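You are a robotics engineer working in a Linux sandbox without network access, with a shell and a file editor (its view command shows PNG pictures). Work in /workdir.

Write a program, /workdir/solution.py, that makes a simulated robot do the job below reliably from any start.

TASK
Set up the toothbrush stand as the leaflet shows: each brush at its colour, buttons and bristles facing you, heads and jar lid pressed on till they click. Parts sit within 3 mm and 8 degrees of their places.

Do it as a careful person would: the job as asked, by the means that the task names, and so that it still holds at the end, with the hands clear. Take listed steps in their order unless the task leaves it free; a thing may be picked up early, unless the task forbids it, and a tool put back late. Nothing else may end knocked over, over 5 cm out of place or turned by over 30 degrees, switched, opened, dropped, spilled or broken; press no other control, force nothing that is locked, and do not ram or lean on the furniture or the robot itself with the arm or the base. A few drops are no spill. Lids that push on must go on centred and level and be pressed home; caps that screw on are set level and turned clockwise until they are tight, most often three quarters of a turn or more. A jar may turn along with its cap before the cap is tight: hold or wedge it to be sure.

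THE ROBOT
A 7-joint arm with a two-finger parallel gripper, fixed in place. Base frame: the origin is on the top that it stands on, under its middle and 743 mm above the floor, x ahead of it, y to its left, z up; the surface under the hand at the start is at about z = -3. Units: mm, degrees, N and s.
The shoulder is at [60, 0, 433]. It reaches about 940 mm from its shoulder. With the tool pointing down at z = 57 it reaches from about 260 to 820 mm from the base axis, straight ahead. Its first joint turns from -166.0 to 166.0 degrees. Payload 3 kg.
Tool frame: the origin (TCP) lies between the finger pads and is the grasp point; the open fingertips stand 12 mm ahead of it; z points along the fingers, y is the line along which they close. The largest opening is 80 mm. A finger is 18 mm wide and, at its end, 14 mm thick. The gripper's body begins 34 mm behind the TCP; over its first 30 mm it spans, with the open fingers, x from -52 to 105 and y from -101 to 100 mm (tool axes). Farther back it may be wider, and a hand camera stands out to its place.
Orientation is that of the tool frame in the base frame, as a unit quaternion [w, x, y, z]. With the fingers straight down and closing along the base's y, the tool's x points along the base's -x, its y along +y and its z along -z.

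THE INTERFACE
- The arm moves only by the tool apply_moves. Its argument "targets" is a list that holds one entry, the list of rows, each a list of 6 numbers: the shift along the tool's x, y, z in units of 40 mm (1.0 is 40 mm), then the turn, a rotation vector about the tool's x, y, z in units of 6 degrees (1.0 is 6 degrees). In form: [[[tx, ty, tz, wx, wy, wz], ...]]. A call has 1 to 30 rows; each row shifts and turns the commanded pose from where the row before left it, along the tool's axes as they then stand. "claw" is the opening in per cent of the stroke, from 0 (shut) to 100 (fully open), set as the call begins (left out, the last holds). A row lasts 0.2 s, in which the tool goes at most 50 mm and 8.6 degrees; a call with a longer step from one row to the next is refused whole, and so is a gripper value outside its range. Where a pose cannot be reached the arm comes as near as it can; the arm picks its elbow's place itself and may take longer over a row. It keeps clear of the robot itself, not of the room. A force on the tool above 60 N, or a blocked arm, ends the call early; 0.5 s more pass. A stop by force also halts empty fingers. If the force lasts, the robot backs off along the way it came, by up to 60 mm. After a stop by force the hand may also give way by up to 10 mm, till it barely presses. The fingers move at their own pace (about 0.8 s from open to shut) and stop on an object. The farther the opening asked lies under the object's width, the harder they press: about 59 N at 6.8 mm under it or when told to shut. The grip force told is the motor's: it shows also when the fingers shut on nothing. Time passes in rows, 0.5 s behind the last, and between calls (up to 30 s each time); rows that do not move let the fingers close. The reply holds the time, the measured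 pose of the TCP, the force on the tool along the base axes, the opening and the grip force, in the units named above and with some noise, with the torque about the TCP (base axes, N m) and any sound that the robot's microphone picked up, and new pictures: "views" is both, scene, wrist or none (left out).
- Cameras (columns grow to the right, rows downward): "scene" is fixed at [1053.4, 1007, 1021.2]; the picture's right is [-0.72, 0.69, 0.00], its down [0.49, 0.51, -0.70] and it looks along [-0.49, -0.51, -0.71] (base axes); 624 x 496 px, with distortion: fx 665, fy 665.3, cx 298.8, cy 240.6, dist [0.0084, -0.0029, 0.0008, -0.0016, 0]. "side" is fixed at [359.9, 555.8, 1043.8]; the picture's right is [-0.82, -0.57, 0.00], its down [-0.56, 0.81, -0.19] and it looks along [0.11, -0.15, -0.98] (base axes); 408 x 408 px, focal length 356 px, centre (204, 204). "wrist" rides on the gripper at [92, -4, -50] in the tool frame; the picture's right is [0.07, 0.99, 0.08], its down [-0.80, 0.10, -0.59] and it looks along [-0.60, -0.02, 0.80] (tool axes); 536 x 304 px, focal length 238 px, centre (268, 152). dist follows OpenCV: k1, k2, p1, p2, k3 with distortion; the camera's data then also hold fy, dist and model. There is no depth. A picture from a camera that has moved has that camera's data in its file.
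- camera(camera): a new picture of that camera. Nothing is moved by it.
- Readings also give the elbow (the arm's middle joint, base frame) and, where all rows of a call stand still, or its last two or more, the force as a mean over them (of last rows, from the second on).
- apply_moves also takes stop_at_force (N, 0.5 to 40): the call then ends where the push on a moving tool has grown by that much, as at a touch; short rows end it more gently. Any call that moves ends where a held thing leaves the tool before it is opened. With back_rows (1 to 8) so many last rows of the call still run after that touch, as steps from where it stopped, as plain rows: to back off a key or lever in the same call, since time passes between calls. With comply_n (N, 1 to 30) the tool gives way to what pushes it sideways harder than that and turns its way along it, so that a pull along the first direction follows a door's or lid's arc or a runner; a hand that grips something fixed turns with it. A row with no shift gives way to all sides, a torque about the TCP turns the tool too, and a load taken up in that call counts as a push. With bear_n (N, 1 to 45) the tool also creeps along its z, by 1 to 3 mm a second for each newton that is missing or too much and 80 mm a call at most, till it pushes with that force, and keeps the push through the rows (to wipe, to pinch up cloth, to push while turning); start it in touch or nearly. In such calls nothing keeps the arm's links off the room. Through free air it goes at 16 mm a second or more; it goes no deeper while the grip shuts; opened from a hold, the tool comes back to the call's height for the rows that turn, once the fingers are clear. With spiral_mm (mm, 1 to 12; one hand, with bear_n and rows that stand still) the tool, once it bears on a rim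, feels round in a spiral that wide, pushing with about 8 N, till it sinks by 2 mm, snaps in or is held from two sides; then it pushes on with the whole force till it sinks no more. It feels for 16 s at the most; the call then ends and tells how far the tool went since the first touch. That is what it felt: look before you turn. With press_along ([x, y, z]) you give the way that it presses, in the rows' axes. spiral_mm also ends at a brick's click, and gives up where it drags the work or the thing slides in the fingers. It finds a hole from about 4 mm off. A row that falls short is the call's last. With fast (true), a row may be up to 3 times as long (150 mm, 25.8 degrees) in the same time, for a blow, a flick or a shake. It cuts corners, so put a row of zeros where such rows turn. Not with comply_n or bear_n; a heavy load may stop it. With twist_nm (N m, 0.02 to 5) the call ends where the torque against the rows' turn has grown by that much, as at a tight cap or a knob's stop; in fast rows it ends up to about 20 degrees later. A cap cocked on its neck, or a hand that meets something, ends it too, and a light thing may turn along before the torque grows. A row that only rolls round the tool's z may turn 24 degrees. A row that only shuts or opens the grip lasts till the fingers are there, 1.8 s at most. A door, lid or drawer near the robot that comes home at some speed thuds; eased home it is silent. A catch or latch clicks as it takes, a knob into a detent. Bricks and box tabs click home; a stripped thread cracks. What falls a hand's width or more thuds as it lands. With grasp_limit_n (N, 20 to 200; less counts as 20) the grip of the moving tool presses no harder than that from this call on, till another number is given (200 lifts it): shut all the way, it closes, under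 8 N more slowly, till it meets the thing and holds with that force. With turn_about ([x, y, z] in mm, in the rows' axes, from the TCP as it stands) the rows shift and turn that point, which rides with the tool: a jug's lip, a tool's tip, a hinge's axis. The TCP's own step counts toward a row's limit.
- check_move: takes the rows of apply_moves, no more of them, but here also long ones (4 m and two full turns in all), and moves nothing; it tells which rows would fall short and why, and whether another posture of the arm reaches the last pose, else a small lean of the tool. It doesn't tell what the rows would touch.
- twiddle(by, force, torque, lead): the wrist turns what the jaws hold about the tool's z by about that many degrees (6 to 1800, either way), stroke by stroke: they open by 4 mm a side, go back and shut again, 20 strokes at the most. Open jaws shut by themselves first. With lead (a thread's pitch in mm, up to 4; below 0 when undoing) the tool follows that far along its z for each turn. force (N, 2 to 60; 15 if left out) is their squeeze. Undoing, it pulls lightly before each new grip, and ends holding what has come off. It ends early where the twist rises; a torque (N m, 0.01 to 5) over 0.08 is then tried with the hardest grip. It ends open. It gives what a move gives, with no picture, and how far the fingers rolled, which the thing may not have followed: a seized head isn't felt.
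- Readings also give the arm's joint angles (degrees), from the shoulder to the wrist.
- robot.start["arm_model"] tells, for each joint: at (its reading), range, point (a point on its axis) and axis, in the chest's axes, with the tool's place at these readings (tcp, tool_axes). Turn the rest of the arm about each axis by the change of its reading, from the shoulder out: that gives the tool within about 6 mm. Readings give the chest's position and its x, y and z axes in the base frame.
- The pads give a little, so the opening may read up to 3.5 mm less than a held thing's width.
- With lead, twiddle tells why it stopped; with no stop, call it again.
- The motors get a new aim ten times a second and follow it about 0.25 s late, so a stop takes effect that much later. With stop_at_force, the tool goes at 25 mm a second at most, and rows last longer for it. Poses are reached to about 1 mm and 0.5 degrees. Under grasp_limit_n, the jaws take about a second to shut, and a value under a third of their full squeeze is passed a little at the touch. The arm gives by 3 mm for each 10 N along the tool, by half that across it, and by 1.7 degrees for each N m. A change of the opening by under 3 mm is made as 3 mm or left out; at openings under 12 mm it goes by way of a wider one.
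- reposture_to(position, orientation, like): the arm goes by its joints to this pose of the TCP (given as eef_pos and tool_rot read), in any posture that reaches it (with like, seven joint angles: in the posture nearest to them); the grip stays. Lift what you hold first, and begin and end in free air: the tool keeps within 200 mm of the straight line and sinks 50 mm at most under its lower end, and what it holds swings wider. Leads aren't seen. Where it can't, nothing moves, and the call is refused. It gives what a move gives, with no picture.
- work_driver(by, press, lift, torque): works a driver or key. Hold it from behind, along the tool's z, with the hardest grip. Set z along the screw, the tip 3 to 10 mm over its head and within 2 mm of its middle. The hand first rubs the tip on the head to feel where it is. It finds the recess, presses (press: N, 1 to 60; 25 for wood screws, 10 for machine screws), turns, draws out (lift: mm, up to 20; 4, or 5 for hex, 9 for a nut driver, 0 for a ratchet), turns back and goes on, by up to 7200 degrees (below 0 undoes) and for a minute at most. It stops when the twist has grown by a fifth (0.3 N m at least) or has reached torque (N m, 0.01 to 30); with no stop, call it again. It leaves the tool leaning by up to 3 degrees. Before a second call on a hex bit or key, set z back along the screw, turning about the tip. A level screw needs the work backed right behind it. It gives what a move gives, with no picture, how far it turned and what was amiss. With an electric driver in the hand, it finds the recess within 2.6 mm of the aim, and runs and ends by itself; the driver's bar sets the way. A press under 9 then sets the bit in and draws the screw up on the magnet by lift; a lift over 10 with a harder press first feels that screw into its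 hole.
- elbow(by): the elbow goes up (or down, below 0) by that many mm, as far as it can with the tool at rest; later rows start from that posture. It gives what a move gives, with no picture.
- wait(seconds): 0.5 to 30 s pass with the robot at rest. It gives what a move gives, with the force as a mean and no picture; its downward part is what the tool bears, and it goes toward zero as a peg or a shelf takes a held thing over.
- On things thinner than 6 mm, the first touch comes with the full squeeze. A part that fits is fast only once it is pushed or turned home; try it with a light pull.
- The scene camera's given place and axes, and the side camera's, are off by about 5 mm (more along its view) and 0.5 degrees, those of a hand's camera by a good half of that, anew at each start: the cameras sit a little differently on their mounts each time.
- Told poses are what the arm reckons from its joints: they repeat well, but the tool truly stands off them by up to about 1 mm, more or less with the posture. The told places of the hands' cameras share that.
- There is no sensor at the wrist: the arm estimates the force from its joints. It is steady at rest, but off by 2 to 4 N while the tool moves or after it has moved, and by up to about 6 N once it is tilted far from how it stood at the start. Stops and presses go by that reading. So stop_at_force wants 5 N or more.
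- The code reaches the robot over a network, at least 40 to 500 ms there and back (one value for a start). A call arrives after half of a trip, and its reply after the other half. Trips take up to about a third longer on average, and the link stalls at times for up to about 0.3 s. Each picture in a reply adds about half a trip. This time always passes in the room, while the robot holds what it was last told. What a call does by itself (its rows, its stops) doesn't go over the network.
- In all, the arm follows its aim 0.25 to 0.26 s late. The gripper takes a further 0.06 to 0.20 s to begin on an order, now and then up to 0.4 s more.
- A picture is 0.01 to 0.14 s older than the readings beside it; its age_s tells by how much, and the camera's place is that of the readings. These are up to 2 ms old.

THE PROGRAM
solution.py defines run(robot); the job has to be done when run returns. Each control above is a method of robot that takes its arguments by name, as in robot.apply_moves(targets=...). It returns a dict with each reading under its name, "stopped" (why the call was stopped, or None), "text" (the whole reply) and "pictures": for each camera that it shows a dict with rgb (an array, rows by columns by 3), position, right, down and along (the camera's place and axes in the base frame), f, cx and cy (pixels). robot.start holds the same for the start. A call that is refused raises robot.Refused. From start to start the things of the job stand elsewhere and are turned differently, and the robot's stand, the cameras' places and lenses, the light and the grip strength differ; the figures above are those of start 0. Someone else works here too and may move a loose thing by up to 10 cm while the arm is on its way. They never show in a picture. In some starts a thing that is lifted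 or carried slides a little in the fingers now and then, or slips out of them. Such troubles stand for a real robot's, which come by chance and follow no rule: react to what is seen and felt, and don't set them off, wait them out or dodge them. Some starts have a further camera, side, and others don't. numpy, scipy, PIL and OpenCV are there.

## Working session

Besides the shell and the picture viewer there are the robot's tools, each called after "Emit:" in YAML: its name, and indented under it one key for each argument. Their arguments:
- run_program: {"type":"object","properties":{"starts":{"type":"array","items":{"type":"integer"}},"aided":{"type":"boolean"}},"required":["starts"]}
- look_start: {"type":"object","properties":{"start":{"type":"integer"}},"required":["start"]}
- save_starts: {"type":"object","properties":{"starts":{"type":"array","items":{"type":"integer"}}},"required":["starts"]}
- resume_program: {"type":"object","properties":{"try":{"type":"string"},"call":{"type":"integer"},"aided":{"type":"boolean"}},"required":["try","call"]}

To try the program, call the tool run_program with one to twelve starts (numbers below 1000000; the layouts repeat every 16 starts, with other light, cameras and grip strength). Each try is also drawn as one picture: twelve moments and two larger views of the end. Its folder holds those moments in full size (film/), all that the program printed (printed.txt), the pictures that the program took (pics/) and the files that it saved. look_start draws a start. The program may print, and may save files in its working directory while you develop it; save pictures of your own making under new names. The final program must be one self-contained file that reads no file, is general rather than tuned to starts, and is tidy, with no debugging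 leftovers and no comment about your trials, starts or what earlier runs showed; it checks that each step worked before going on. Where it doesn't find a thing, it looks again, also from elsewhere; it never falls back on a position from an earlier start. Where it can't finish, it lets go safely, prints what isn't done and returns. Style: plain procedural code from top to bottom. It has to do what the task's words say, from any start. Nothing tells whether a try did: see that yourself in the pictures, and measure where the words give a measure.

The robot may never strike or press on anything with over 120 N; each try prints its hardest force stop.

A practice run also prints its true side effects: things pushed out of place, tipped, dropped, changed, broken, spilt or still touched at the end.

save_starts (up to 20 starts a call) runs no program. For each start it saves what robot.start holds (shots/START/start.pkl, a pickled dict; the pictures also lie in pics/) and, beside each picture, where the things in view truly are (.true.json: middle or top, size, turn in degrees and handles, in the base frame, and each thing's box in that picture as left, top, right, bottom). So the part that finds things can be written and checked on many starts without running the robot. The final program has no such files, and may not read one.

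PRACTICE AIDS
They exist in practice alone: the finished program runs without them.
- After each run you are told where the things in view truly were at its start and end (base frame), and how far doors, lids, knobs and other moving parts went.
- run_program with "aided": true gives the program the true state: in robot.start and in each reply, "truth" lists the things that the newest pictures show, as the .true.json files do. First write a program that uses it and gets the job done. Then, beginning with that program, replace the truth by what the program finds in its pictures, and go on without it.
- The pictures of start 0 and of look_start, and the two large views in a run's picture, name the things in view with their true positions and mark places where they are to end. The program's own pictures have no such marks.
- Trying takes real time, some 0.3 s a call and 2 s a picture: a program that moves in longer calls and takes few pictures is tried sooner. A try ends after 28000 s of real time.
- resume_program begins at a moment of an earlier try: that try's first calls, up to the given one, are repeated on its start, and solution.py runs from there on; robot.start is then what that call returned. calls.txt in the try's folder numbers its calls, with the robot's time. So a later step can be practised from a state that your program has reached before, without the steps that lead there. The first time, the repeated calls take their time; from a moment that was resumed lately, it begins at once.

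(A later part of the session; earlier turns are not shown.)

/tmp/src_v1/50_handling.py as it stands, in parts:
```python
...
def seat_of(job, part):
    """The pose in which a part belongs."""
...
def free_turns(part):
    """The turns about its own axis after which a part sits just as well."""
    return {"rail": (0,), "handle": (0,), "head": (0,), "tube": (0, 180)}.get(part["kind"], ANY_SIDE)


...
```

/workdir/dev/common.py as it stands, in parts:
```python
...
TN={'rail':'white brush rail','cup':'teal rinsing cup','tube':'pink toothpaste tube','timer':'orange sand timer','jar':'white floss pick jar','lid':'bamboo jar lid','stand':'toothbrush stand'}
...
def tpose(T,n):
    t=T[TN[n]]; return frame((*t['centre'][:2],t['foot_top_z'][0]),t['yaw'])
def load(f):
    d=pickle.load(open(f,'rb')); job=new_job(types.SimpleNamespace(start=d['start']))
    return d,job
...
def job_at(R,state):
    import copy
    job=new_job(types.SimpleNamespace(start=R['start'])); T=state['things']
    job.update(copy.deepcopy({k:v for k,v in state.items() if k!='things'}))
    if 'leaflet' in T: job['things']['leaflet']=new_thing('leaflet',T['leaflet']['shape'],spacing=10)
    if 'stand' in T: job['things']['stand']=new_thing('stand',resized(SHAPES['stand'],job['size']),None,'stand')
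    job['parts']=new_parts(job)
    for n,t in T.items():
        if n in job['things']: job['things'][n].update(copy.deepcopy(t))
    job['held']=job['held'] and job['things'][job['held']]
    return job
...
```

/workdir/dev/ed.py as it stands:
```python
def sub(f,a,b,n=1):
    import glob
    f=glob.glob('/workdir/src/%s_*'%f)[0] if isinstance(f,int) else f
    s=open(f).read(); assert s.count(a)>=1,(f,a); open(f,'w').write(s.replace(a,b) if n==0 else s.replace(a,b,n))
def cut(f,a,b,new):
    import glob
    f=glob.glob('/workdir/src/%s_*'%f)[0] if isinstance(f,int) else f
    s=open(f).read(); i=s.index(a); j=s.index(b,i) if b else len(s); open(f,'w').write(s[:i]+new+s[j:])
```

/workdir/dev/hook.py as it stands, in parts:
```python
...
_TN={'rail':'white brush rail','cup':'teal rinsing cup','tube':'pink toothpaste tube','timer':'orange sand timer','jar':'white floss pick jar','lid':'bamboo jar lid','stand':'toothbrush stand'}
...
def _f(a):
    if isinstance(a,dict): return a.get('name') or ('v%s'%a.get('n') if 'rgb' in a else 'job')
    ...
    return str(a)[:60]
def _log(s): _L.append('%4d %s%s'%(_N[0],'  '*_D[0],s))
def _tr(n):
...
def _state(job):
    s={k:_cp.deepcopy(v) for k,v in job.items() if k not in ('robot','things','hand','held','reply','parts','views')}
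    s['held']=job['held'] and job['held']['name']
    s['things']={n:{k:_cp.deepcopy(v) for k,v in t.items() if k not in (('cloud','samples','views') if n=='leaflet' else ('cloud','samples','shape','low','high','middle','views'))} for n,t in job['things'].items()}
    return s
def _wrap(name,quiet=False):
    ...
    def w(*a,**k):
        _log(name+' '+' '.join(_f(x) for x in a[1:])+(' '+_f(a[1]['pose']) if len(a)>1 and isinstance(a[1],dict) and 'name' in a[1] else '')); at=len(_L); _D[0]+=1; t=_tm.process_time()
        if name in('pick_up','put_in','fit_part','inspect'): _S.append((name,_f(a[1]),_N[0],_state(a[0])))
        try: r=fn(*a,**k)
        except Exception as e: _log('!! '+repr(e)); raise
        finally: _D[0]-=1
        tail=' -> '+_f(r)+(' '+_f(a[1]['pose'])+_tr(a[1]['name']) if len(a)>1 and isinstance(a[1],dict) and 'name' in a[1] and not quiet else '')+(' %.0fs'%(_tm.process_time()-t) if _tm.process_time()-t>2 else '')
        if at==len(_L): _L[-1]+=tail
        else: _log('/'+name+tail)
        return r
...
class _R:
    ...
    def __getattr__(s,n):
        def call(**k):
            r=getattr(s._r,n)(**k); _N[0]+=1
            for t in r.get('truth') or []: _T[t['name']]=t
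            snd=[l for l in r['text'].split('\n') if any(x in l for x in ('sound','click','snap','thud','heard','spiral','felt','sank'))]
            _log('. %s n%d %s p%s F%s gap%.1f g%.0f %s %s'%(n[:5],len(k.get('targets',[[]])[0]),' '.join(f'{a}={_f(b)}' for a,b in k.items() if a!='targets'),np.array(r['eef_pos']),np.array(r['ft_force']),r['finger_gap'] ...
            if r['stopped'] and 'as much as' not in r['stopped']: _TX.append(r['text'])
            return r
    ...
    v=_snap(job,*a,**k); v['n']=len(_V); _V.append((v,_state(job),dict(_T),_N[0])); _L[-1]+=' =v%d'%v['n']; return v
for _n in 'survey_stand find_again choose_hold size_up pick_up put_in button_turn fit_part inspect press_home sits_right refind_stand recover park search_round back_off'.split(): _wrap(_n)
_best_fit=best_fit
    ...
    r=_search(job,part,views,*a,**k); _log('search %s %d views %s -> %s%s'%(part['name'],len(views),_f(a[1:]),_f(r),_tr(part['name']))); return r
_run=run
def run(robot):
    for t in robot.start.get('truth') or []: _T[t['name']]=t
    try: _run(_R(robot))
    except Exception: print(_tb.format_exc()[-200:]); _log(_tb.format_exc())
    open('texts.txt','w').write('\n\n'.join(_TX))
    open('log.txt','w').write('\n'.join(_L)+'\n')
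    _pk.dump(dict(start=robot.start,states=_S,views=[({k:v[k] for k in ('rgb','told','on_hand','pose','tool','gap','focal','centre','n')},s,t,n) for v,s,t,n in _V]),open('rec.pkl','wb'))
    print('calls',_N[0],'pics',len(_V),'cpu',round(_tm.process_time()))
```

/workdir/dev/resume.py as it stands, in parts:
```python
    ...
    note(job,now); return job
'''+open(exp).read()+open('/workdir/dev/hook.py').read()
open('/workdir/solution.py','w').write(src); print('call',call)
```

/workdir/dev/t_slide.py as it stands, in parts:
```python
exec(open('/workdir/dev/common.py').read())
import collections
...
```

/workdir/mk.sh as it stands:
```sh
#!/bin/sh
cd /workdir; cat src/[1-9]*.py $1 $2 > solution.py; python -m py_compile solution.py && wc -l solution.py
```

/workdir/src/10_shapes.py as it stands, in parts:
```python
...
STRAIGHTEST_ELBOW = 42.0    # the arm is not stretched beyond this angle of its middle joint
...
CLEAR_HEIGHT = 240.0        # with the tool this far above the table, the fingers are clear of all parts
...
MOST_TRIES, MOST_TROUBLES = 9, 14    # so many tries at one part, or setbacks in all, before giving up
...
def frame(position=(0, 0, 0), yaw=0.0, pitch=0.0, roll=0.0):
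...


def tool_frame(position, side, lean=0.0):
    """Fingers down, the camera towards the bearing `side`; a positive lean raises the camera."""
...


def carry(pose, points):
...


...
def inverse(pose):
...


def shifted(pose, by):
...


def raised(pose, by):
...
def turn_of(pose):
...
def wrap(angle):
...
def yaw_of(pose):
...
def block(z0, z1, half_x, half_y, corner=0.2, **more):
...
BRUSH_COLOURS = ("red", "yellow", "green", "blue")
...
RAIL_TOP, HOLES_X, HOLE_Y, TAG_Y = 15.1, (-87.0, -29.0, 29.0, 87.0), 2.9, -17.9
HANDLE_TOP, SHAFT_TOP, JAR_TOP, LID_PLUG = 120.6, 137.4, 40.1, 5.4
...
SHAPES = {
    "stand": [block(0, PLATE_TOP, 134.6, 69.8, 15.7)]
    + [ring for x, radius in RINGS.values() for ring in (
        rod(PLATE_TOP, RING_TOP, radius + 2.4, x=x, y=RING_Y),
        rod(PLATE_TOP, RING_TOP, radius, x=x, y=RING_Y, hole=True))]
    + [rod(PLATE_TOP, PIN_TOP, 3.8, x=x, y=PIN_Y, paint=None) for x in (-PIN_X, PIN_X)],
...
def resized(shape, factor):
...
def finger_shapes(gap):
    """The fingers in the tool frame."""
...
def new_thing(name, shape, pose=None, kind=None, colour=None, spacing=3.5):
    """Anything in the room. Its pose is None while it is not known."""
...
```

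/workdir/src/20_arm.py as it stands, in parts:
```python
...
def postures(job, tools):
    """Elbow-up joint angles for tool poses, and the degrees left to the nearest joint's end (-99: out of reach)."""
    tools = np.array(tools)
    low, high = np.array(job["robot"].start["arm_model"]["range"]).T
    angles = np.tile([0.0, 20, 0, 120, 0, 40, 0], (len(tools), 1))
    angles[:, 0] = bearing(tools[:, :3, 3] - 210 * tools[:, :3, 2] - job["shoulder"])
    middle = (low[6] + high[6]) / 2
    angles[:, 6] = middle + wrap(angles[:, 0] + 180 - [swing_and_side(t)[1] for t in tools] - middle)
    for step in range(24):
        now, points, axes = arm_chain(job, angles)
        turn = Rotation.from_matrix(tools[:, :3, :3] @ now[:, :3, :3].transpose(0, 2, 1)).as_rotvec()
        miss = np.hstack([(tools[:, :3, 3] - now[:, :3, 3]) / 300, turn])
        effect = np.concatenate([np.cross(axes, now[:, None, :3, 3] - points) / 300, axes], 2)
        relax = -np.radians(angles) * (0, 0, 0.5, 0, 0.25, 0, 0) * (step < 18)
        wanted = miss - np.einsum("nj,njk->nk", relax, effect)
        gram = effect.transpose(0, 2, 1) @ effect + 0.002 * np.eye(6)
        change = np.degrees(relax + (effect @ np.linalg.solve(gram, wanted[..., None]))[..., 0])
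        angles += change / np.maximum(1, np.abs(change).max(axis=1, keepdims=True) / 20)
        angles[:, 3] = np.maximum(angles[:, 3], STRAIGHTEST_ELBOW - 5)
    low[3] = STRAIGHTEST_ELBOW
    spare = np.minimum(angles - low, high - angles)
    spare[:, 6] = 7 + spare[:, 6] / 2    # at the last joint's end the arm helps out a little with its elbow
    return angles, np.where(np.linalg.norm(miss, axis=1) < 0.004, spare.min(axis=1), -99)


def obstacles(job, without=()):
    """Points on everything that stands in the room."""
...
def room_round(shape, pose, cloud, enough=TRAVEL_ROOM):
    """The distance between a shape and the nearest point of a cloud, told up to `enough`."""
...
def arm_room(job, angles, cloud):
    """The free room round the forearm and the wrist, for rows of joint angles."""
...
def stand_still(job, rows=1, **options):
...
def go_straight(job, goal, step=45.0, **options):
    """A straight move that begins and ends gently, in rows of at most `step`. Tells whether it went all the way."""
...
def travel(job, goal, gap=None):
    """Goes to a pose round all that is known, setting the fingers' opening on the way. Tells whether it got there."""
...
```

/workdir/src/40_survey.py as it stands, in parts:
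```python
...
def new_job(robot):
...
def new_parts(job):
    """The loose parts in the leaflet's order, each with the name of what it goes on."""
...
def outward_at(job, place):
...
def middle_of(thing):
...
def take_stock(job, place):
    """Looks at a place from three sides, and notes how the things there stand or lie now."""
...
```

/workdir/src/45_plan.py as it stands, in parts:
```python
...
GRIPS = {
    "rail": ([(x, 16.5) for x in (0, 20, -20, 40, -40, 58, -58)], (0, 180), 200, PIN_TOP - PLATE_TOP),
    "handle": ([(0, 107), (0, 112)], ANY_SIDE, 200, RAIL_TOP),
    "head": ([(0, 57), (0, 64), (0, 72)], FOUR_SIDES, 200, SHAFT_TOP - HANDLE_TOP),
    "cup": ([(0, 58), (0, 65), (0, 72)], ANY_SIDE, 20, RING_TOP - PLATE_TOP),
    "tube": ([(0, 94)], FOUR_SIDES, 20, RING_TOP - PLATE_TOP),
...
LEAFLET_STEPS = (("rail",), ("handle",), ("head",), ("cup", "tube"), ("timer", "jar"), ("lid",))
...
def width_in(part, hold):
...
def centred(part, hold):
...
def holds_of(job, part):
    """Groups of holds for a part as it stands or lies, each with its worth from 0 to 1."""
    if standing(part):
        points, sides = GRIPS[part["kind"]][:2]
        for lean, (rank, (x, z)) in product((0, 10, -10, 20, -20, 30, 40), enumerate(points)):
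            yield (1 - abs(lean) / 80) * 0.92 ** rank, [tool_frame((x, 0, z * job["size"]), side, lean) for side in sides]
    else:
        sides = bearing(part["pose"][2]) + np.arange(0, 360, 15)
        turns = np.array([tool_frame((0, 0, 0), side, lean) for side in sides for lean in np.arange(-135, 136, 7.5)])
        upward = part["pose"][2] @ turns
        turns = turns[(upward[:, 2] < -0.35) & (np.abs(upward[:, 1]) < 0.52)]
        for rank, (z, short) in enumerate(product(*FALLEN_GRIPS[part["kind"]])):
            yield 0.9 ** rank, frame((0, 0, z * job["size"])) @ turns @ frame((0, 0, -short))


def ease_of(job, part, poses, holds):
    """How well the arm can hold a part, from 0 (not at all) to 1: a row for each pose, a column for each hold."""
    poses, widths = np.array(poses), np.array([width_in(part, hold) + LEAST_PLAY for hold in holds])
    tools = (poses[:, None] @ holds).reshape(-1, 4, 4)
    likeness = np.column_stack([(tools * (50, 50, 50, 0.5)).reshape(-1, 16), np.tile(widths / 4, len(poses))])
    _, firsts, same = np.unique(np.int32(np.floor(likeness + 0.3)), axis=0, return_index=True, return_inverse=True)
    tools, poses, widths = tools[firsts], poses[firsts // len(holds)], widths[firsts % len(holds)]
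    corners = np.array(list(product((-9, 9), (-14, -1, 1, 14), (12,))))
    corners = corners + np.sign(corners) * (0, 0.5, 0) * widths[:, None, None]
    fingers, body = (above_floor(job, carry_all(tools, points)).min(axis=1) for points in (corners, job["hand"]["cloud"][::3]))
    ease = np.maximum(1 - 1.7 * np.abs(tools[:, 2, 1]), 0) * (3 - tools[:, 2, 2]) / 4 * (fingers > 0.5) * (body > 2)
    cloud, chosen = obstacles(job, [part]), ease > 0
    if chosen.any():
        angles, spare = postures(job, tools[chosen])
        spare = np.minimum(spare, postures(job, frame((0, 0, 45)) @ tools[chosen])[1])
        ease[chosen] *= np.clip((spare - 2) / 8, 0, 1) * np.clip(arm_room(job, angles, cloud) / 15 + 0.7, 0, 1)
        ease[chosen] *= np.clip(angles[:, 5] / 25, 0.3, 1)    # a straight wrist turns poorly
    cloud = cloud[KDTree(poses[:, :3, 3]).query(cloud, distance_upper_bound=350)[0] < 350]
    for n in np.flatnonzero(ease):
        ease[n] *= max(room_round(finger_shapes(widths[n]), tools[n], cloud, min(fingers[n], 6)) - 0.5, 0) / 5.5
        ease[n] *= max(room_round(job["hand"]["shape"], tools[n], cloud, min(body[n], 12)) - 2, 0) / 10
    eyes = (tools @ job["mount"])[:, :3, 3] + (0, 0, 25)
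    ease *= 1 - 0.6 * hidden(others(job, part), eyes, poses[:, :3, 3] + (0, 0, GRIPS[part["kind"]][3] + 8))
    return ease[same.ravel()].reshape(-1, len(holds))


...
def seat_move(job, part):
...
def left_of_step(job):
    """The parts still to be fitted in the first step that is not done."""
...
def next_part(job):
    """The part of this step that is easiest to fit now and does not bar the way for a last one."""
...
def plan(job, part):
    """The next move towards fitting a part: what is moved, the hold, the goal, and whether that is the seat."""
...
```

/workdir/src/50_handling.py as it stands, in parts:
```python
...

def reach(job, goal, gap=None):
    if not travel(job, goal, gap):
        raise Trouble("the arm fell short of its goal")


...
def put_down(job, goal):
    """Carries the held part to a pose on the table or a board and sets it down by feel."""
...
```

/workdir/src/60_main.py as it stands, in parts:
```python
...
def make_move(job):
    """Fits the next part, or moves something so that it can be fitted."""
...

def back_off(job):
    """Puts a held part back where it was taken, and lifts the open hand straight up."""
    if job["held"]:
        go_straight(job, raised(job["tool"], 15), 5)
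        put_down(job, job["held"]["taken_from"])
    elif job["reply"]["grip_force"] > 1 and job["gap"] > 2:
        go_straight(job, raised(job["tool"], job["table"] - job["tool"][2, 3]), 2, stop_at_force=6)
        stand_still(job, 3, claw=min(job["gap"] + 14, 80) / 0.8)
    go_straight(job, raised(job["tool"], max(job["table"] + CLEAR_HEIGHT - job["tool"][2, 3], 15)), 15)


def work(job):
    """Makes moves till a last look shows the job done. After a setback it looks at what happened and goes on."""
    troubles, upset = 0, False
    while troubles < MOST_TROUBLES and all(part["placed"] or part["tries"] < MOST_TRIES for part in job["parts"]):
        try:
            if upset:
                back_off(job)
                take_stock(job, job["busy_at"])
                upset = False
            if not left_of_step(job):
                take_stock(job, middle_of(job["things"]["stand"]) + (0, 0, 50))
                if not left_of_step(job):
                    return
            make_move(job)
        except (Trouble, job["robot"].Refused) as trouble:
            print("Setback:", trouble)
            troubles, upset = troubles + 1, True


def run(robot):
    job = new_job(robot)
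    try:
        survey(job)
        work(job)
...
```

```bash
cd /workdir && sed -i 's/^def reach(job/def arrive(job/; s/^    reach(job, /    arrive(job, /' src/50_handling.py && python - <<'E'
exec(open('dev/ed.py').read())
cut(60,'def back_off','def run','''def back_off(job):
    """Puts a held part back where it was taken, sets down whatever else is in the fingers, and lifts the hand."""
    reply = stand_still(job, 3)
    if job["held"]:
        go_straight(job, raised(job["tool"], 15), 5)
        put_down(job, job["held"]["taken_from"])
    elif reply["grip_force"] > 1 and job["gap"] > 2:
        go_straight(job, raised(job["tool"], job["table"] - job["tool"][2, 3]), 2, stop_at_force=6)
        stand_still(job, 3, claw=min(job["gap"] + 14, 80) / 0.8)
    go_straight(job, raised(job["tool"], max(job["table"] + CLEAR_HEIGHT - job["tool"][2, 3], 15)), 15)


def work(job):
    """Makes moves till a last look shows the job done. After a setback it looks at what happened and goes on."""
    troubles, upset = 0, False
    while troubles < MOST_TROUBLES and all(part["placed"] or part["tries"] < MOST_TRIES for part in job["parts"]):
        try:
            if upset:
                back_off(job)
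                take_stock(job, job["busy_at"])
                upset = False
            job["busy_at"] = middle_of(job["things"]["stand"]) + (0, 0, 50)
            if left_of_step(job):
                make_move(job)
            else:
                take_stock(job, job["busy_at"])
                if not left_of_step(job):
                    return
        except (Trouble, job["robot"].Refused) as trouble:
            print("Setback:", trouble)
            troubles, upset = troubles + 1, True


''')
H='dev/hook.py'
sub(H,"if k not in ('robot','things','hand','held','reply','parts','views')}","if k not in ('robot','things','hand','held','reply','parts','views','floor','inland','spots')}\n    s.update({k:job[k] for k in ('floor','inland','spots') if k in job}); s['reply']={k:v for k,v in job['reply'].items() if k not in('pictures','truth')}; _J[0]=job")
sub(H,"if name in('pick_up','put_in','fit_part','inspect'): _S.append((name,_f(a[1]),_N[0],_state(a[0])))","if name in('pick_up','put_in','make_move','plan','take_stock','put_down'): _S.append((name,_f(a[1]) if len(a)>1 else '',_N[0],_state(a[0])))")
sub(H,"'survey_stand find_again choose_hold size_up pick_up put_in button_turn fit_part inspect press_home sits_right refind_stand recover park search_round back_off'","'survey_stand survey next_part find_again plan size_up pick_up put_in fit_button put_down take_stock check_fit push_on_top aside_move back_off measure_grip lower'")
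sub(H,"""_log('. %s n%d %s p%s F%s gap%.1f g%.0f %s %s'%(""","""_log('. %s n%d %s p%s F%s gap%.1f g%.0f %s %s'%(""")
sub(H,"""(r['stopped'] or '')[:46],' '.join(snd)))""","""(r['stopped'] or '')[:46],' '.join(snd))+(' q%s'%np.round(r['joint angles']).astype(int) if 'views' in k else ''))""")
sub(H,"_run=run\n","""_measure_again=measure_again
def measure_again(job,part,views):
    r=_measure_again(job,part,views)
    if len(views)>2 or r[0]<.6: _log('again %s %s -> %s%s'%(part['name'],_f(views),_f(r),_tr(part['name'])))
    return r
def _judge():
    job=_J[0]; t=_T.get(_TN['stand'])
    if not t or not job or not job['holes']: return
    def tp(n): t=_T[_TN[n]]; return frame((*t['centre'][:2],t['foot_top_z'][0]),t['yaw'])
    for n in _TN: job['things'][n]['pose']=tp(n)
    bad=[]; w=np.zeros(4)
    for p in job['parts']:
        m=inverse(seat_of(job,p))@p['pose']
        e=np.array([np.hypot(m[0,3],m[1,3]+2.2*(p['kind']=='head')),abs(m[2,3]),min(abs(wrap(yaw_of(m)-x)) for x in free_turns(p))*(len(free_turns(p))<3),_T[_TN[p['name']]].get('tilt',0)]); w=np.maximum(w,e)
        if (e>(2.5,1.6,5,3)).any(): bad.append('%s %s'%(p['name'],e.round(1)))
    print('WORST xy,z,yaw,tilt',w.round(1),*bad)
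_run=run
""")
sub(H,"    print('calls',","    _judge()\n    print('calls',")
sub('dev/common.py',"job.update(copy.deepcopy({k:v for k,v in state.items() if k!='things'}))","job.update(copy.deepcopy({k:v for k,v in state.items() if k!='things'}))")
E
cat > dev/t_plan.py <<'E'
exec(open('/workdir/dev/common.py').read())
import json
def true_job(f,seed=None):
    st=pickle.load(open(f,'rb')); job=new_job(types.SimpleNamespace(start=st)); T={}
    for g in glob.glob(os.path.dirname(f)+'/pics/*.true.json'):
        j=json.load(open(g))
        for t in (j if isinstance(j,list) else j['things']): T[t['name']]=t
    S=tpose(T,'stand'); job['size']=np.ptp(T[TN['red handle']]['foot_top_z'])/SHAFT_TOP; job['table']=job['floor'][:]=S[2,3]
    job['things']['stand']=new_thing('stand',resized(SHAPES['stand'],job['size']),S,'stand'); job['holes']=dict(zip(BRUSH_COLOURS,HOLES_X))
    parts=new_parts(job)
    for p in parts: p['pose']=tpose(T,p['name'])
    if seed is not None:
        rng=np.random.default_rng(seed); job['holes']=dict(zip(BRUSH_COLOURS,rng.permutation(HOLES_X)))
        for p in parts:
            if p['kind']!='rail': p['pose']=p['pose']@frame(yaw=rng.uniform(0,360))
    job['parts']=parts; L=T[[n for n in T if 'leaflet' in n][0]] if any('leaflet' in n for n in T) else None
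    if L: job['things']['leaflet']=new_thing('leaflet',[block(0,310,215,2)],frame((*L['centre'][:2],job['table']),L['yaw'])@frame((0,-97,0),0,0,-30),spacing=10)
    job['inland']=job['floor']*0+150
    job['spots']=carry(frame(S[:3,3],L['yaw'] if L else yaw_of(S)),np.array([(x,y,0) for x in range(-400,401,24) for y in range(-100,130,24)]))
    return job
if __name__=='__main__':
  for f in sorted(glob.glob('/workdir/shots/*/start.pkl'),key=lambda f:int(f.split('/')[-2]))[int(sys.argv[1])::2]:
    n=int(f.split('/')[-2]); job=true_job(f,int(sys.argv[2])+n if len(sys.argv)>2 else None); parts=job['parts']; o=[]; t=time.time()
    while any(not p['placed'] for p in parts):
        p=next_part(job); p['tries']+=1; seat=seat_of(job,p); e=seat_move(job,p)[0]
        try: m,hold,goal,seated=plan(job,p)
        except Trouble: o.append(p['name']+':NONE'); p['pose']=seat; p['placed']=True; continue
        c=obstacles(job,[p])
        if not seated: o.append('%s:park %s;'%(p['name'],m['name']))
        elif e<.3: o.append('%s %.2f l%d %d,%d;'%(p['name'][0]+p['kind']+('%d'%round(yaw_of(hold)) if p['kind'] in('head','tube') else '%d'%hold[0,3] if p['kind']=='rail' else ''),e,np.degrees(np.arcsin(hold[2,0])).round(),*[room_round(job['hand']['shape'],q@hold,c) for q in (p['pose'],goal)]))
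        m['pose']=goal; p['placed']=seated or p['tries']>4
    print(n,round(time.time()-t),' '.join(o),flush=True)
E
(python dev/t_plan.py 0 & python dev/t_plan.py 1; wait) 2>&1 | sort -n
```

```text
0 57 rrail0 0.06 l0 9,25; ttube-90 0.03 l-10 25,22; ttimer 0.28 l40 25,11; jjar 0.18 l-20 25,20; llid 0.28 l40 25,15;
1 66 rrail0 0.06 l0 10,25; yellow head:park yellow head; ttube-90 0.01 l0 25,7;
2 52 rrail-20 0.04 l10 6,25;
3 52 rrail58 0.07 l10 12,25;
4 49 rrail20 0.09 l0 10,25;
5 51 rrail58 0.09 l0 10,25;
6 50 rrail20 0.07 l-10 9,13; tube:park tube; ttube90 0.01 l0 25,9; llid 0.28 l40 25,21;
7 53 rrail58 0.08 l10 12,25;
8 48 rrail20 0.16 l0 10,25;
9 49 rrail40 0.09 l10 12,25;
11 50 rrail20 0.09 l10 12,25;
12 46 rrail58 0.11 l0 10,25;
13 44 rrail-20 0.11 l0 10,25; bhead180 0.21 l40 25,25;
14 55 rrail-58 0.06 l10 14,25; yhandle 0.26 l-20 25,8; bhead180 0.02 l40 25,25; llid 0.28 l40 25,14;
15 110 rail:park jar; rrail58 0.04 l10 22,25; green head:NONE tube:park tube; ttube-90 0.04 l0 25,9; llid 0.28 l40 25,17;
```

```bash
cd /workdir && python - <<'E'
exec(open('dev/ed.py').read())
sub(45,"ease[chosen] *= np.clip(angles[:, 5] / 25, 0.3, 1)    # a straight wrist turns poorly","ease[chosen] *= np.clip(angles[:, 5] / 25, tools[chosen, 2, 2] ** 2, 1)    # a straight wrist leans poorly")
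E
(python dev/t_plan.py 0 & python dev/t_plan.py 1; wait) 2>&1 | sort -n
cat > /tmp/p.py <<'E'
__name__='x'; exec(open('/workdir/dev/t_plan.py').read())
import cProfile,pstats
job=true_job('/workdir/shots/3/start.pkl'); job['parts'][0]['pose']=seat_of(job,job['parts'][0]); job['parts'][0]['placed']=True
cProfile.run('next_part(job)','/tmp/prof'); pstats.Stats('/tmp/prof').sort_stats('cumtime').print_stats(14)
E
python /tmp/p.py | tail -20 | cut -c1-130
```

```text
0 34 ttube-90 0.12 l-10 25,22;
1 44 yellow head:park yellow head; ttube-90 0.05 l0 25,7;
2 31 rrail-20 0.16 l10 6,25;
3 36 
4 27 
5 27 
6 32 tube:park tube; ttube90 0.05 l0 25,9;
7 28 
8 29 
9 30 
11 27 
12 25 
13 33 bhead180 0.21 l40 25,25;
14 39 rrail-58 0.20 l10 14,25; bhead180 0.02 l40 25,25;
15 72 rail:park jar; green head:NONE tube:park tube; ttube-90 0.20 l0 25,9;
   Ordered by: cumulative time
   List reduced from 218 to 14 due to restriction <14>

   ncalls  tottime  percall  cumtime  percall filename:lineno(function)
        1    0.000    0.000    0.965    0.965 {built-in method builtins.exec}
        1    0.000    0.000    0.965    0.965 <string>:1(<module>)
        1    0.000    0.000    0.965    0.965 /workdir/src/45_plan.py:149(next_part)
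   4944/1    0.001    0.000    0.965    0.965 {built-in method builtins.max}
        4    0.000    0.000    0.965    0.241 /workdir/src/45_plan.py:153(merit)
        4    0.000    0.000    0.965    0.241 /workdir/src/45_plan.py:100(seat_move)
        4    0.002    0.000    0.964    0.241 /workdir/src/45_plan.py:83(best_move)
       14    0.008    0.001    0.851    0.061 /workdir/src/45_plan.py:57(ease_of)
       28    0.055    0.002    0.349    0.012 /workdir/src/20_arm.py:30(postures)
      826    0.189    0.000    0.317    0.000 /workdir/src/20_arm.py:62(room_round)
      686    0.091    0.000    0.148    0.000 /workdir/src/20_arm.py:5(arm_chain)
       14    0.001    0.000    0.125    0.009 /workdir/src/20_arm.py:90(arm_room)
     4409    0.063    0.000    0.113    0.000 /workdir/src/10_shapes.py:185(distance_to)
```

```bash
cd /workdir && cat > dev/t_why.py <<'E'
__name__='x'; exec(open('/workdir/dev/t_plan.py').read())
def why(job,p,pose,holds):
    tools=np.array([pose@h for h in holds]); a,s=postures(job,tools); s2=postures(job,frame((0,0,45))@tools)[1]; c=obstacles(job,[p]); ar=arm_room(job,a,c)
    return ['sp%4.0f/%3.0f q4 %3.0f q6 %3.0f q7 %4.0f arm%3.0f f%5.1f b%5.1f'%(s[i],s2[i],a[i,3],a[i,5],a[i,6],ar[i],room_round(finger_shapes(width_in(p,h)+8),tools[i],c),room_round(job['hand']['shape'],tools[i],c)) for i,h in enumerate(holds)]
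def explain(n,name,leans=(0,),pts=None):
    job=true_job('/workdir/shots/%d/start.pkl'%n); p=job['things'][name]
    k=[i for i,s in enumerate(LEAFLET_STEPS) if p['kind'] in s][0]
    for q in job['parts']:
        if any(q['kind'] in s for s in LEAFLET_STEPS[:k]): q['pose']=seat_of(job,q); q['placed']=True
    print(n,name,p['pose'][:3,3],'r%.0f'%np.hypot(*(p['pose'][:2,3]-job['shoulder'][:2])),seat_of(job,p)[:3,3])
    for (x,z),lean in product(pts or GRIPS[p['kind']][0][:1],leans):
        holds=[centred(p,tool_frame((x,0,z*job['size']),s,lean)) for s in GRIPS[p['kind']][1]]
        for s,a,b in zip(GRIPS[p['kind']][1],why(job,p,p['pose'],holds),why(job,p,seat_of(job,p),holds)): print('  x%d l%d s%3d'%(x,lean,s),a,'|',b)
if len(sys.argv)<2:
    explain(15,'rail',(0,),[(0,16.5),(58,16.5),(-58,16.5)]); explain(15,'green head',(0,40)); explain(1,'yellow head',(0,30)); explain(14,'blue head',(0,40)); explain(6,'tube'); explain(15,'tube'); explain(0,'tube')
E
python dev/t_why.py; python - <<'E'
import cv2,numpy as np,glob
cv2.imwrite('/workdir/v/a.png',np.hstack([cv2.imread(glob.glob('/workdir/shots/%d/pics/*scene.png'%n)[0]) for n in (15,6)]))
E
```

```text
15 rail [225. 338.   4.] r376 [458.   199.1   11.85]
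  x0 l0 s  0 sp  -0/ -0 q4 149 q6  -9 q7 -224 arm 29 f  6.0 b  0.1 | sp  34/ 32 q4 138 q6   1 q7   27 arm156 f  5.1 b 25.0
  x0 l0 s180 sp  24/ 21 q4 149 q6  -9 q7  -44 arm 29 f  6.0 b  0.1 | sp  34/ 32 q4 138 q6   1 q7 -153 arm156 f  5.1 b 25.0
  x58 l0 s  0 sp   2/  2 q4 142 q6  -3 q7 -218 arm 33 f -3.0 b  9.6 | sp  27/ 23 q4 147 q6  -6 q7   30 arm156 f  5.1 b 25.0
  x58 l0 s180 sp  30/ 28 q4 142 q6  -3 q7  -38 arm 33 f -3.0 b  9.6 | sp  27/ 23 q4 147 q6  -6 q7 -150 arm156 f  5.1 b 25.0
  x-58 l0 s  0 sp   2/  2 q4 154 q6 -15 q7  129 arm 46 f -0.7 b-20.4 | sp  41/ 41 q4 129 q6   8 q7   24 arm156 f  5.1 b 25.0
  x-58 l0 s180 sp  18/ 15 q4 154 q6 -15 q7  -51 arm 46 f -0.7 b-20.4 | sp  33/ 33 q4 129 q6   8 q7 -156 arm156 f  5.1 b 25.0
15 green head [876. 248.   5.] r853 [428.03 196.11 136.48]
  x0 l0 s  0 sp -99/-99 q4  37 q6  77 q7   28 arm -4 f 16.5 b 20.1 | sp  21/ 21 q4 153 q6  20 q7   29 arm322 f 25.0 b 25.0
  x0 l0 s 90 sp -99/-99 q4  37 q6  81 q7  -62 arm-40 f  5.9 b 17.7 | sp  21/ 21 q4 153 q6  20 q7  -62 arm322 f 25.0 b 25.0
  x0 l0 s180 sp -99/-99 q4  37 q6  78 q7 -152 arm-12 f 16.5 b 20.1 | sp  21/ 21 q4 153 q6  20 q7 -151 arm322 f 25.0 b 25.0
  x0 l0 s270 sp -99/-99 q4  37 q6  80 q7  118 arm-36 f  5.9 b 17.7 | sp   7/  7 q4 153 q6  20 q7  118 arm322 f 25.0 b 25.0
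  x0 l40 s  0 sp -99/-99 q4  37 q6 179 q7  141 arm-317 f 11.9 b 25.0 | sp  49/ 49 q4 125 q6  70 q7   13 arm329 f 25.0 b 25.0
  x0 l40 s 90 sp -99/-99 q4  37 q6 162 q7  -76 arm-190 f -3.3 b  1.5 | sp  39/ 39 q4 135 q6  60 q7  -25 arm325 f 25.0 b 25.0
  x0 l40 s180 sp   0/ 12 q4  42 q6  20 q7 -121 arm 20 f -0.1 b -2.7 | sp  22/ 20 q4 152 q6  24 q7  -25 arm325 f 25.0 b 25.0
  x0 l40 s270 sp -99/-99 q4  37 q6  57 q7   93 arm -8 f  7.6 b 25.0 | sp  23/ 21 q4 151 q6  37 q7   33 arm321 f 25.0 b 25.0
1 yellow head [744. 515.   2.] r856 [436.9  429.65 128.5 ]
  x0 l0 s  0 sp -99/-99 q4  37 q6  81 q7    4 arm -5 f 25.0 b 22.9 | sp  50/ 50 q4 122 q6  31 q7   32 arm315 f 25.0 b 25.0
  x0 l0 s 90 sp -99/-99 q4  37 q6  76 q7  -86 arm 29 f 13.8 b 18.2 | sp  52/ 51 q4 122 q6  31 q7  -58 arm315 f 25.0 b 25.0
  x0 l0 s180 sp -99/-99 q4  37 q6  82 q7 -176 arm -3 f 25.0 b 25.0 | sp  37/ 37 q4 122 q6  31 q7 -148 arm315 f 25.0 b 25.0
  x0 l0 s270 sp -99/-99 q4  37 q6  76 q7   94 arm 35 f 13.8 b 18.2 | sp   6/  6 q4 122 q6  31 q7  122 arm315 f 25.0 b 25.0
  x0 l30 s  0 sp -99/-99 q4  37 q6 201 q7    6 arm-346 f 25.0 b 25.0 | sp  56/ 56 q4  98 q6  71 q7   21 arm329 f 25.0 b 25.0
  x0 l30 s 90 sp -99/-99 q4  37 q6  90 q7  -76 arm-22 f  9.9 b 11.4 | sp  64/ 65 q4 107 q6  60 q7  -37 arm323 f 25.0 b 25.0
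  x0 l30 s180 sp -99/  9 q4  37 q6  25 q7 -173 arm 28 f 21.2 b -0.8 | sp  27/ 35 q4 136 q6  -6 q7 -138 arm255 f 25.0 b 25.0
  x0 l30 s270 sp -99/-99 q4  37 q6  84 q7   82 arm -9 f 18.6 b 20.4 | sp  32/ 31 q4 127 q6  22 q7   68 arm304 f 25.0 b 25.0
14 blue head [851. 319.   4.] r853 [381.18 302.82 127.51]
  x0 l0 s  0 sp -99/-99 q4  37 q6  80 q7   25 arm-20 f 25.0 b 17.9 | sp  26/ 26 q4 148 q6  20 q7   56 arm311 f 25.0 b 25.0
  x0 l0 s 90 sp -99/-99 q4  37 q6  80 q7  -65 arm-20 f 25.0 b 18.6 | sp  26/ 25 q4 148 q6  19 q7  -35 arm311 f 25.0 b 25.0
  x0 l0 s180 sp -99/-99 q4  37 q6  80 q7 -155 arm-19 f 25.0 b 25.0 | sp  26/ 26 q4 148 q6  20 q7 -124 arm311 f 25.0 b 25.0
  x0 l0 s270 sp -99/-99 q4  37 q6  76 q7  115 arm 23 f 25.0 b 18.6 | sp   4/  4 q4 148 q6  20 q7 -215 arm311 f 25.0 b 25.0
  x0 l40 s  0 sp -99/-99 q4  37 q6 180 q7  130 arm-305 f 25.0 b 25.0 | sp  47/ 46 q4 127 q6  62 q7   25 arm314 f 24.9 b 25.0
  x0 l40 s 90 sp -99/-99 q4  37 q6 153 q7  -74 arm-161 f 25.0 b 11.7 | sp  52/ 52 q4 122 q6  69 q7  -16 arm317 f 25.0 b 25.0
  x0 l40 s180 sp   0/ 13 q4  42 q6  17 q7 -125 arm 20 f 25.0 b -8.7 | sp  28/ 25 q4 146 q6  33 q7  -32 arm310 f 24.9 b 25.0
  x0 l40 s270 sp -99/-99 q4  37 q6  61 q7   91 arm-14 f 25.0 b 12.1 | sp  27/ 24 q4 147 q6  26 q7   28 arm313 f 25.0 b 25.0
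6 tube [143. 271.   5.] r283 [464.7  370.55  11.73]
  x0 l0 s  0 sp   3/ -0 q4 171 q6 -11 q7 -203 arm 16 f 25.0 b 25.0 | sp  48/ 47 q4 125 q6  21 q7   37 arm 22 f 25.0 b-31.6
  x0 l0 s 90 sp   3/ -0 q4 171 q6 -11 q7   67 arm 15 f 23.9 b 25.0 | sp  49/ 48 q4 125 q6  21 q7  -53 arm 22 f 25.0 b -8.5
  x0 l0 s180 sp   3/ -0 q4 171 q6 -11 q7  -23 arm 16 f 25.0 b 25.0 | sp  40/ 40 q4 125 q6  21 q7 -142 arm 22 f 25.0 b-31.6
  x0 l0 s270 sp   3/ -0 q4 171 q6 -11 q7 -113 arm 16 f 23.9 b 25.0 | sp   3/  3 q4 125 q6  21 q7  128 arm 22 f 25.0 b  9.2
15 tube [171. 273.   4.] r295 [482.8  268.76  11.85]
  x0 l0 s  0 sp   5/  2 q4 169 q6  -9 q7 -127 arm 24 f 25.0 b 25.0 | sp  40/ 38 q4 134 q6  16 q7   33 arm 23 f 25.0 b-31.6
  x0 l0 s 90 sp   3/  2 q4 169 q6  -9 q7 -217 arm 24 f 12.9 b 25.0 | sp  40/ 38 q4 134 q6  15 q7  -57 arm 23 f 25.0 b -8.9
  x0 l0 s180 sp   5/  2 q4 169 q6  -9 q7   53 arm 24 f 25.0 b 25.0 | sp  38/ 38 q4 134 q6  15 q7 -147 arm 23 f 25.0 b-31.6
  x0 l0 s270 sp   5/  2 q4 169 q6  -9 q7  -37 arm 24 f 12.9 b 25.0 | sp   5/  5 q4 134 q6  15 q7  122 arm 23 f 25.0 b  9.6
0 tube [156. 282.   7.] r298 [439.88 319.03  13.73]
  x0 l0 s  0 sp   5/  2 q4 169 q6  -8 q7 -149 arm 24 f 25.0 b 25.0 | sp  39/ 37 q4 135 q6  15 q7   14 arm 32 f 25.0 b-31.6
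  x0 l0 s 90 sp   5/  2 q4 169 q6  -9 q7  121 arm 24 f 25.0 b 25.0 | sp  39/ 37 q4 135 q6  15 q7  -76 arm 32 f 25.0 b -8.5
  x0 l0 s180 sp   5/  2 q4 169 q6  -8 q7   31 arm 24 f 25.0 b 25.0 | sp  29/ 29 q4 135 q6  15 q7 -166 arm 32 f 25.0 b-31.6
  x0 l0 s270 sp   5/  2 q4 169 q6  -8 q7  -59 arm 24 f 25.0 b 25.0 | sp  14/ 14 q4 135 q6  15 q7  104 arm 32 f 25.0 b  9.2
```

View /workdir/v/a.png

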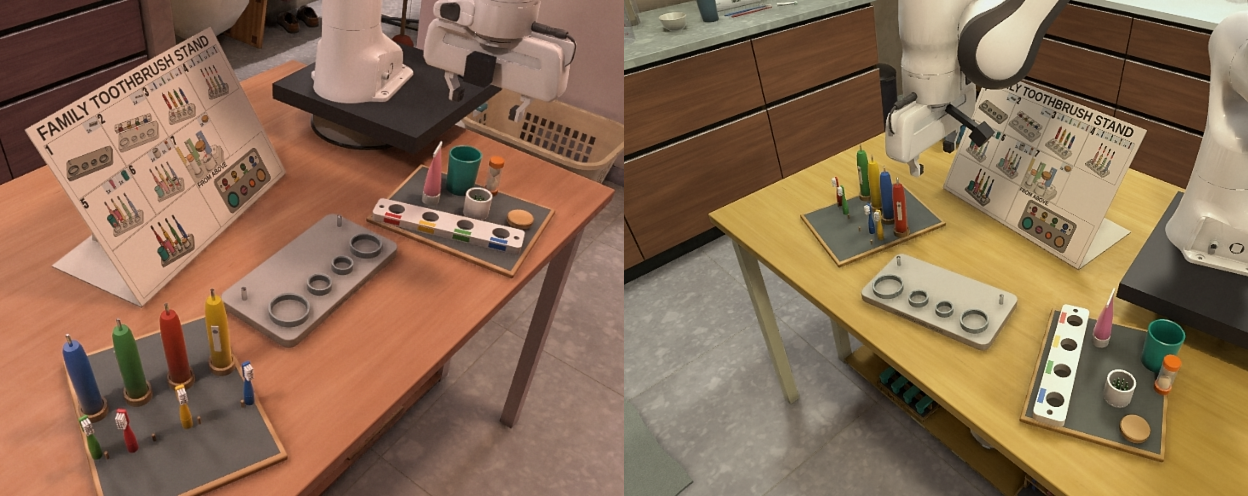

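```bash
cd /workdir && python - <<'E'
exec(open('dev/ed.py').read())
sub(45,"product((0, 10, -10, 20, -20, 30, 40), enumerate(points))","product((0, 10, -10, 20, -20, 30, -30, 40, -40, 50, 60), enumerate(points))")
sub(45,"(0, 20, -20, 40, -40, 58, -58)","(0, 12, -12, 26, -26, 42, -42, 58, -58, 75, -75)")
sub(45,"0.92 ** rank, [tool","0.94 ** rank, [tool")
sub(20,'''    low[3] = STRAIGHTEST_ELBOW
    spare = np.minimum(angles - low, high - angles)
    spare[:, 6] = 7 + spare[:, 6] / 2    # at the last joint's end the arm helps out a little with its elbow
''','''    # Where the middle joint is folded or the last is at its end, the arm helps out a little by swinging its elbow.
    low[3], high[3] = STRAIGHTEST_ELBOW, high[3] + 5
    spare = np.minimum(angles - low, high - angles)
    spare[:, 6] = 7 + spare[:, 6] / 2
''')
E
(python dev/t_plan.py 0 & python dev/t_plan.py 1; wait) 2>&1 | sort -n; (python dev/t_plan.py 0 100 & python dev/t_plan.py 1 100; wait) 2>&1 | sort -n; grep -A3 -m2 'short' runs/012_start9/texts.txt | cut -c1-400; grep -m2 'joint angles' runs/012_start9/texts.txt
```

```text
0 34 
1 40 yhead0 0.01 l-40 15,10;
2 30 
3 39 
4 27 
5 30 
6 26 ttube-90 0.26 l-30 25,25;
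7 29 
8 30 
9 32 
11 29 
12 27 
13 34 bhead180 0.22 l40 25,25;
14 42 rrail-58 0.20 l10 14,25; bhead180 0.02 l40 25,25;
15 50 rrail75 0.28 l10 12,25; green head:NONE
0 29 
1 57 yellow head:NONE
2 27 
3 37 
4 25 
5 26 
6 24 
7 27 
8 27 
9 29 
11 27 
12 25 
13 37 blue head:park blue head;
14 39 rrail-58 0.20 l10 14,25; bhead180 0.05 l30 25,10;
15 33 rrail75 0.28 l10 12,25; ghead90 0.03 l50 25,25; ttube90 0.18 l0 25,9;
```

```bash
cd /workdir && cat > /tmp/p.py <<'E'
import sys; sys.argv=['a','b']
exec(open('/workdir/dev/t_why.py').read())
for n,name in ((15,'green head'),(1,'yellow head'),(14,'blue head'),(13,'blue head')):
    job=true_job('/workdir/shots/%d/start.pkl'%n); p=job['things'][name]
    for q in job['parts']:
        if q['kind'] in('rail','handle','head') and q is not p: q['pose']=seat_of(job,q); q['placed']=True
    out=outward_at(job,p['pose'][:3,3]); print(n,name,'yaw-outward',wrap(yaw_of(p['pose'])-out),'r',np.hypot(*(p['pose'][:2,3]-job['shoulder'][:2])))
    if n==15:
      for off in (0,15,30,45,60):
        holds=[tool_frame((0,0,64),off,l) for l in (10,20,30,40,50,60,70)]
        for l,w in zip((10,20,30,40,50,60,70),why(job,p,frame(p['pose'][:3,3],out),holds)): 
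            if '-99/-99' not in w: print(off,l,w[:45])
tool=tool_frame((820,0,57),180); print(postures(job,[tool,shifted(tool,(-5,0,0)),shifted(tool,(-10,0,0))]))
print(job['robot'].start['arm_model']['point'])
E
python /tmp/p.py; grep -h -o 'q\[.*' runs/*/log.txt | head -3; grep -c . runs/012_start9/texts.txt; grep -i -m3 'short' runs/012_start9/log.txt | cut -c1-250; head -c 900 runs/012_start9/texts.txt
```

```text
15 green head yaw-outward 152.08003206823741 r 852.8165394737604
0 20 sp -99/ -4 q4  37 q6  44 q7 -180 arm-41 f 25.
0 30 sp   2/ 13 q4  44 q6  21 q7 -180 arm-12 f 25.
0 40 sp   9/ 19 q4  51 q6   5 q7 -180 arm-30 f 25.
0 50 sp   9/ 20 q4  51 q6  -8 q7 -180 arm-42 f 25.
0 60 sp  -1/ 12 q4  41 q6 -17 q7 -180 arm-44 f 25.
0 70 sp -99/  3 q4  37 q6 -22 q7 -180 arm-81 f 25.
15 30 sp   0/  9 q4  42 q6  24 q7 -206 arm -6 f 25.
15 40 sp   4/  5 q4  50 q6   9 q7 -215 arm-21 f 25.
15 50 sp  -1/  3 q4  52 q6  -3 q7 -224 arm-32 f 25.
15 60 sp  -2/  6 q4  48 q6 -10 q7 -228 arm-31 f 25.
15 70 sp -18/ -6 q4  46 q6 -10 q7 -259 arm-48 f 25.
30 30 sp -99/ -2 q4  37 q6  33 q7 -227 arm -7 f 25.
30 40 sp  -9/ -9 q4  45 q6  20 q7 -242 arm -2 f 25.
30 50 sp -19/-17 q4  48 q6  12 q7 -261 arm -8 f 25.
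30 60 sp -30/-25 q4  48 q6   9 q7 -284 arm -5 f 25.
30 70 sp -42/-33 q4  47 q6  12 q7 -307 arm  6 f 25.
45 40 sp -99/  3 q4  37 q6  37 q7  105 arm -6 f 25.
45 50 sp -99/  7 q4  37 q6  34 q7   90 arm  6 f 25.
45 60 sp -99/  8 q4  37 q6  34 q7   75 arm 11 f 25.
45 70 sp -99/  6 q4  37 q6  38 q7   63 arm 10 f 25.
1 yellow head yaw-outward 176.01498085499003 r 856.0417279548935
14 blue head yaw-outward 155.03270424805328 r 853.0322502695898
13 blue head yaw-outward 154.0556370882535 r 846.9597452063468
(array([[ 0.02, 72.36, -0.02, 58.08, -0.03, 49.52,  0.04],
       [ 0.02, 70.94, -0.02, 60.85, -0.03, 48.17,  0.04],
       [ 0.02, 69.63, -0.02, 63.41, -0.03, 46.92,  0.04]]), array([16.08, 18.85, 21.41]))
[[60.0, 0.0, 0.0], [60.0, 0.0, 0.0], [-46.4, 14.6, 297.2], [30.4, 3.6, 325.3], [356.4, -42.4, 111.2], [356.4, -42.4, 111.2], [443.6, -54.5, 4.2]]
0
 258     !! Trouble('the arm fell short of its goal')
 258   !! Trouble('the arm fell short of its goal')
 264     !! Trouble('the arm fell short of its goal')
```

```bash
cd /workdir && cat > /tmp/p.py <<'E'
import sys; sys.argv=['a','b']
exec(open('/workdir/dev/t_why.py').read())
def line(n,P,sh): print(n,' '.join('%s(%.0f,%.0f r%.0f y%.0f)'%(c[0],*P[c+' head'][:2,3],np.hypot(*(P[c+' head'][:2,3]-sh[:2])),yaw_of(P[c+' head'])) for c in BRUSH_COLOURS),'| handles r',[round(np.hypot(*(P[c+' handle'][:2,3]-sh[:2]))) for c in BRUSH_COLOURS])
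for n in (1,3,4,5,6,7,12,13):
    job=true_job('/workdir/shots/%d/start.pkl'%n); line(n,{p['name']:p['pose'] for p in job['parts']},job['shoulder'])
    line(n+16,pickle.load(open('/workdir/dev/found_%d.pkl'%(n+16),'rb'))['poses'],job['shoulder'])
E
python /tmp/p.py; grep -n "STRAIGHT\|check_move" -r dev/ex*.py | head -5
```

```text
1 r(649,449 r740 y-144) y(744,515 r856 y-147) g(609,450 r710 y-125) b(694,494 r804 y-173) | handles r [825, 723, 653, 773]
17 r(651,447 r741 y-142) y(745,513 r855 y-146) g(611,449 r710 y-124) b(694,492 r802 y-173) | handles r [824, 723, 654, 773]
3 r(811,51 r753 y81) y(789,70 r732 y142) g(862,-18 r802 y148) b(898,-31 r839 y166) | handles r [720, 686, 757, 794]
19 r(809,51 r751 y82) y(788,69 r731 y145) g(861,-20 r801 y147) b(897,-33 r837 y166) | handles r [720, 686, 756, 794]
4 r(686,101 r634 y162) y(619,163 r582 y125) g(627,113 r578 y131) b(589,209 r569 y120) | handles r [538, 515, 566, 497]
20 r(685,99 r632 y165) y(617,161 r580 y127) g(625,112 r576 y133) b(587,207 r567 y122) | handles r [538, 515, 566, 497]
5 r(667,161 r628 y-179) y(618,183 r587 y156) g(590,230 r578 y149) b(529,228 r521 y136) | handles r [592, 478, 551, 513]
21 r(667,159 r627 y-177) y(617,181 r585 y157) g(589,228 r576 y153) b(527,227 r519 y139) | handles r [592, 477, 551, 512]
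6 r(821,208 r789 y148) y(654,256 r647 y-170) g(785,228 r760 y162) b(686,250 r674 y171) | handles r [609, 696, 743, 652]
22 r(820,206 r787 y148) y(655,254 r647 y-172) g(784,225 r759 y164) b(686,247 r673 y170) | handles r [609, 697, 743, 652]
7 r(648,106 r598 y94) y(734,40 r675 y120) g(610,152 r571 y123) b(689,105 r638 y124) | handles r [521, 546, 608, 576]
23 r(646,105 r595 y95) y(732,38 r673 y122) g(608,150 r568 y125) b(687,104 r635 y124) | handles r [521, 546, 608, 575]
12 r(699,-80 r644 y121) y(647,51 r589 y128) g(733,-93 r679 y133) b(670,3 r610 y142) | handles r [597, 633, 532, 549]
28 r(696,-81 r641 y120) y(645,50 r587 y129) g(731,-94 r677 y133) b(668,1 r608 y141) | handles r [597, 633, 532, 549]
13 r(724,274 r718 y174) y(766,235 r744 y140) g(810,222 r782 y159) b(882,204 r847 y168) | handles r [788, 711, 748, 675]
29 r(724,273 r718 y178) y(764,234 r742 y143) g(809,221 r781 y160) b(881,202 r846 y168) | handles r [788, 711, 748, 676]
dev/ex3.py:25:    print(robot.check_move(targets=[[[0,0,0,0,0,30],[-20,0,0,0,0,0]]]))
```

```bash
cd /workdir && cat > dev/x2.py <<'E'


def run(robot):
    np.set_printoptions(precision=1,suppress=True,linewidth=200)
    job=new_job(robot)
    go_straight(job,raised(job['tool'],400-job['tool'][2,3]))
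    job['floor'][:]=0
    b=35; d=np.array([np.cos(np.radians(b)),np.sin(np.radians(b)),0])
    travel(job,tool_frame(job['shoulder']*(1,1,0)+780*d+(0,0,380),b-25,25))
    for r in (880,900,915,925,935,945):
        g=tool_frame(job['shoulder']*(1,1,0)+r*d+(0,0,330),b-25,25)
        go_straight(job,g,10); m=inverse(g)@job['tool']
        print(r,np.array(job['reply']['joint angles']),postures(job,[g])[0][0][3].round(),m[:3,3],turn_of(m),(job['reply']['stopped'] or '')[:150])
    go_straight(job,tool_frame(job['shoulder']*(1,1,0)+820*d+(0,0,330),b-25,25),20)
    for z,lean in ((62,20),(62,25),(62,30),(76,25),(76,30)):
        g=tool_frame((876,248,z),17-28,lean); s=inverse(job['tool'])@g
        print(z,lean,postures(job,[g])[0][0][3].round(),robot.check_move(targets=[[np.r_[s[:3,3]/40,turn_of(s)/6].tolist()]])['text'][:260])
E
./mk.sh dev/x2.py
```

```text
1811 solution.py
```

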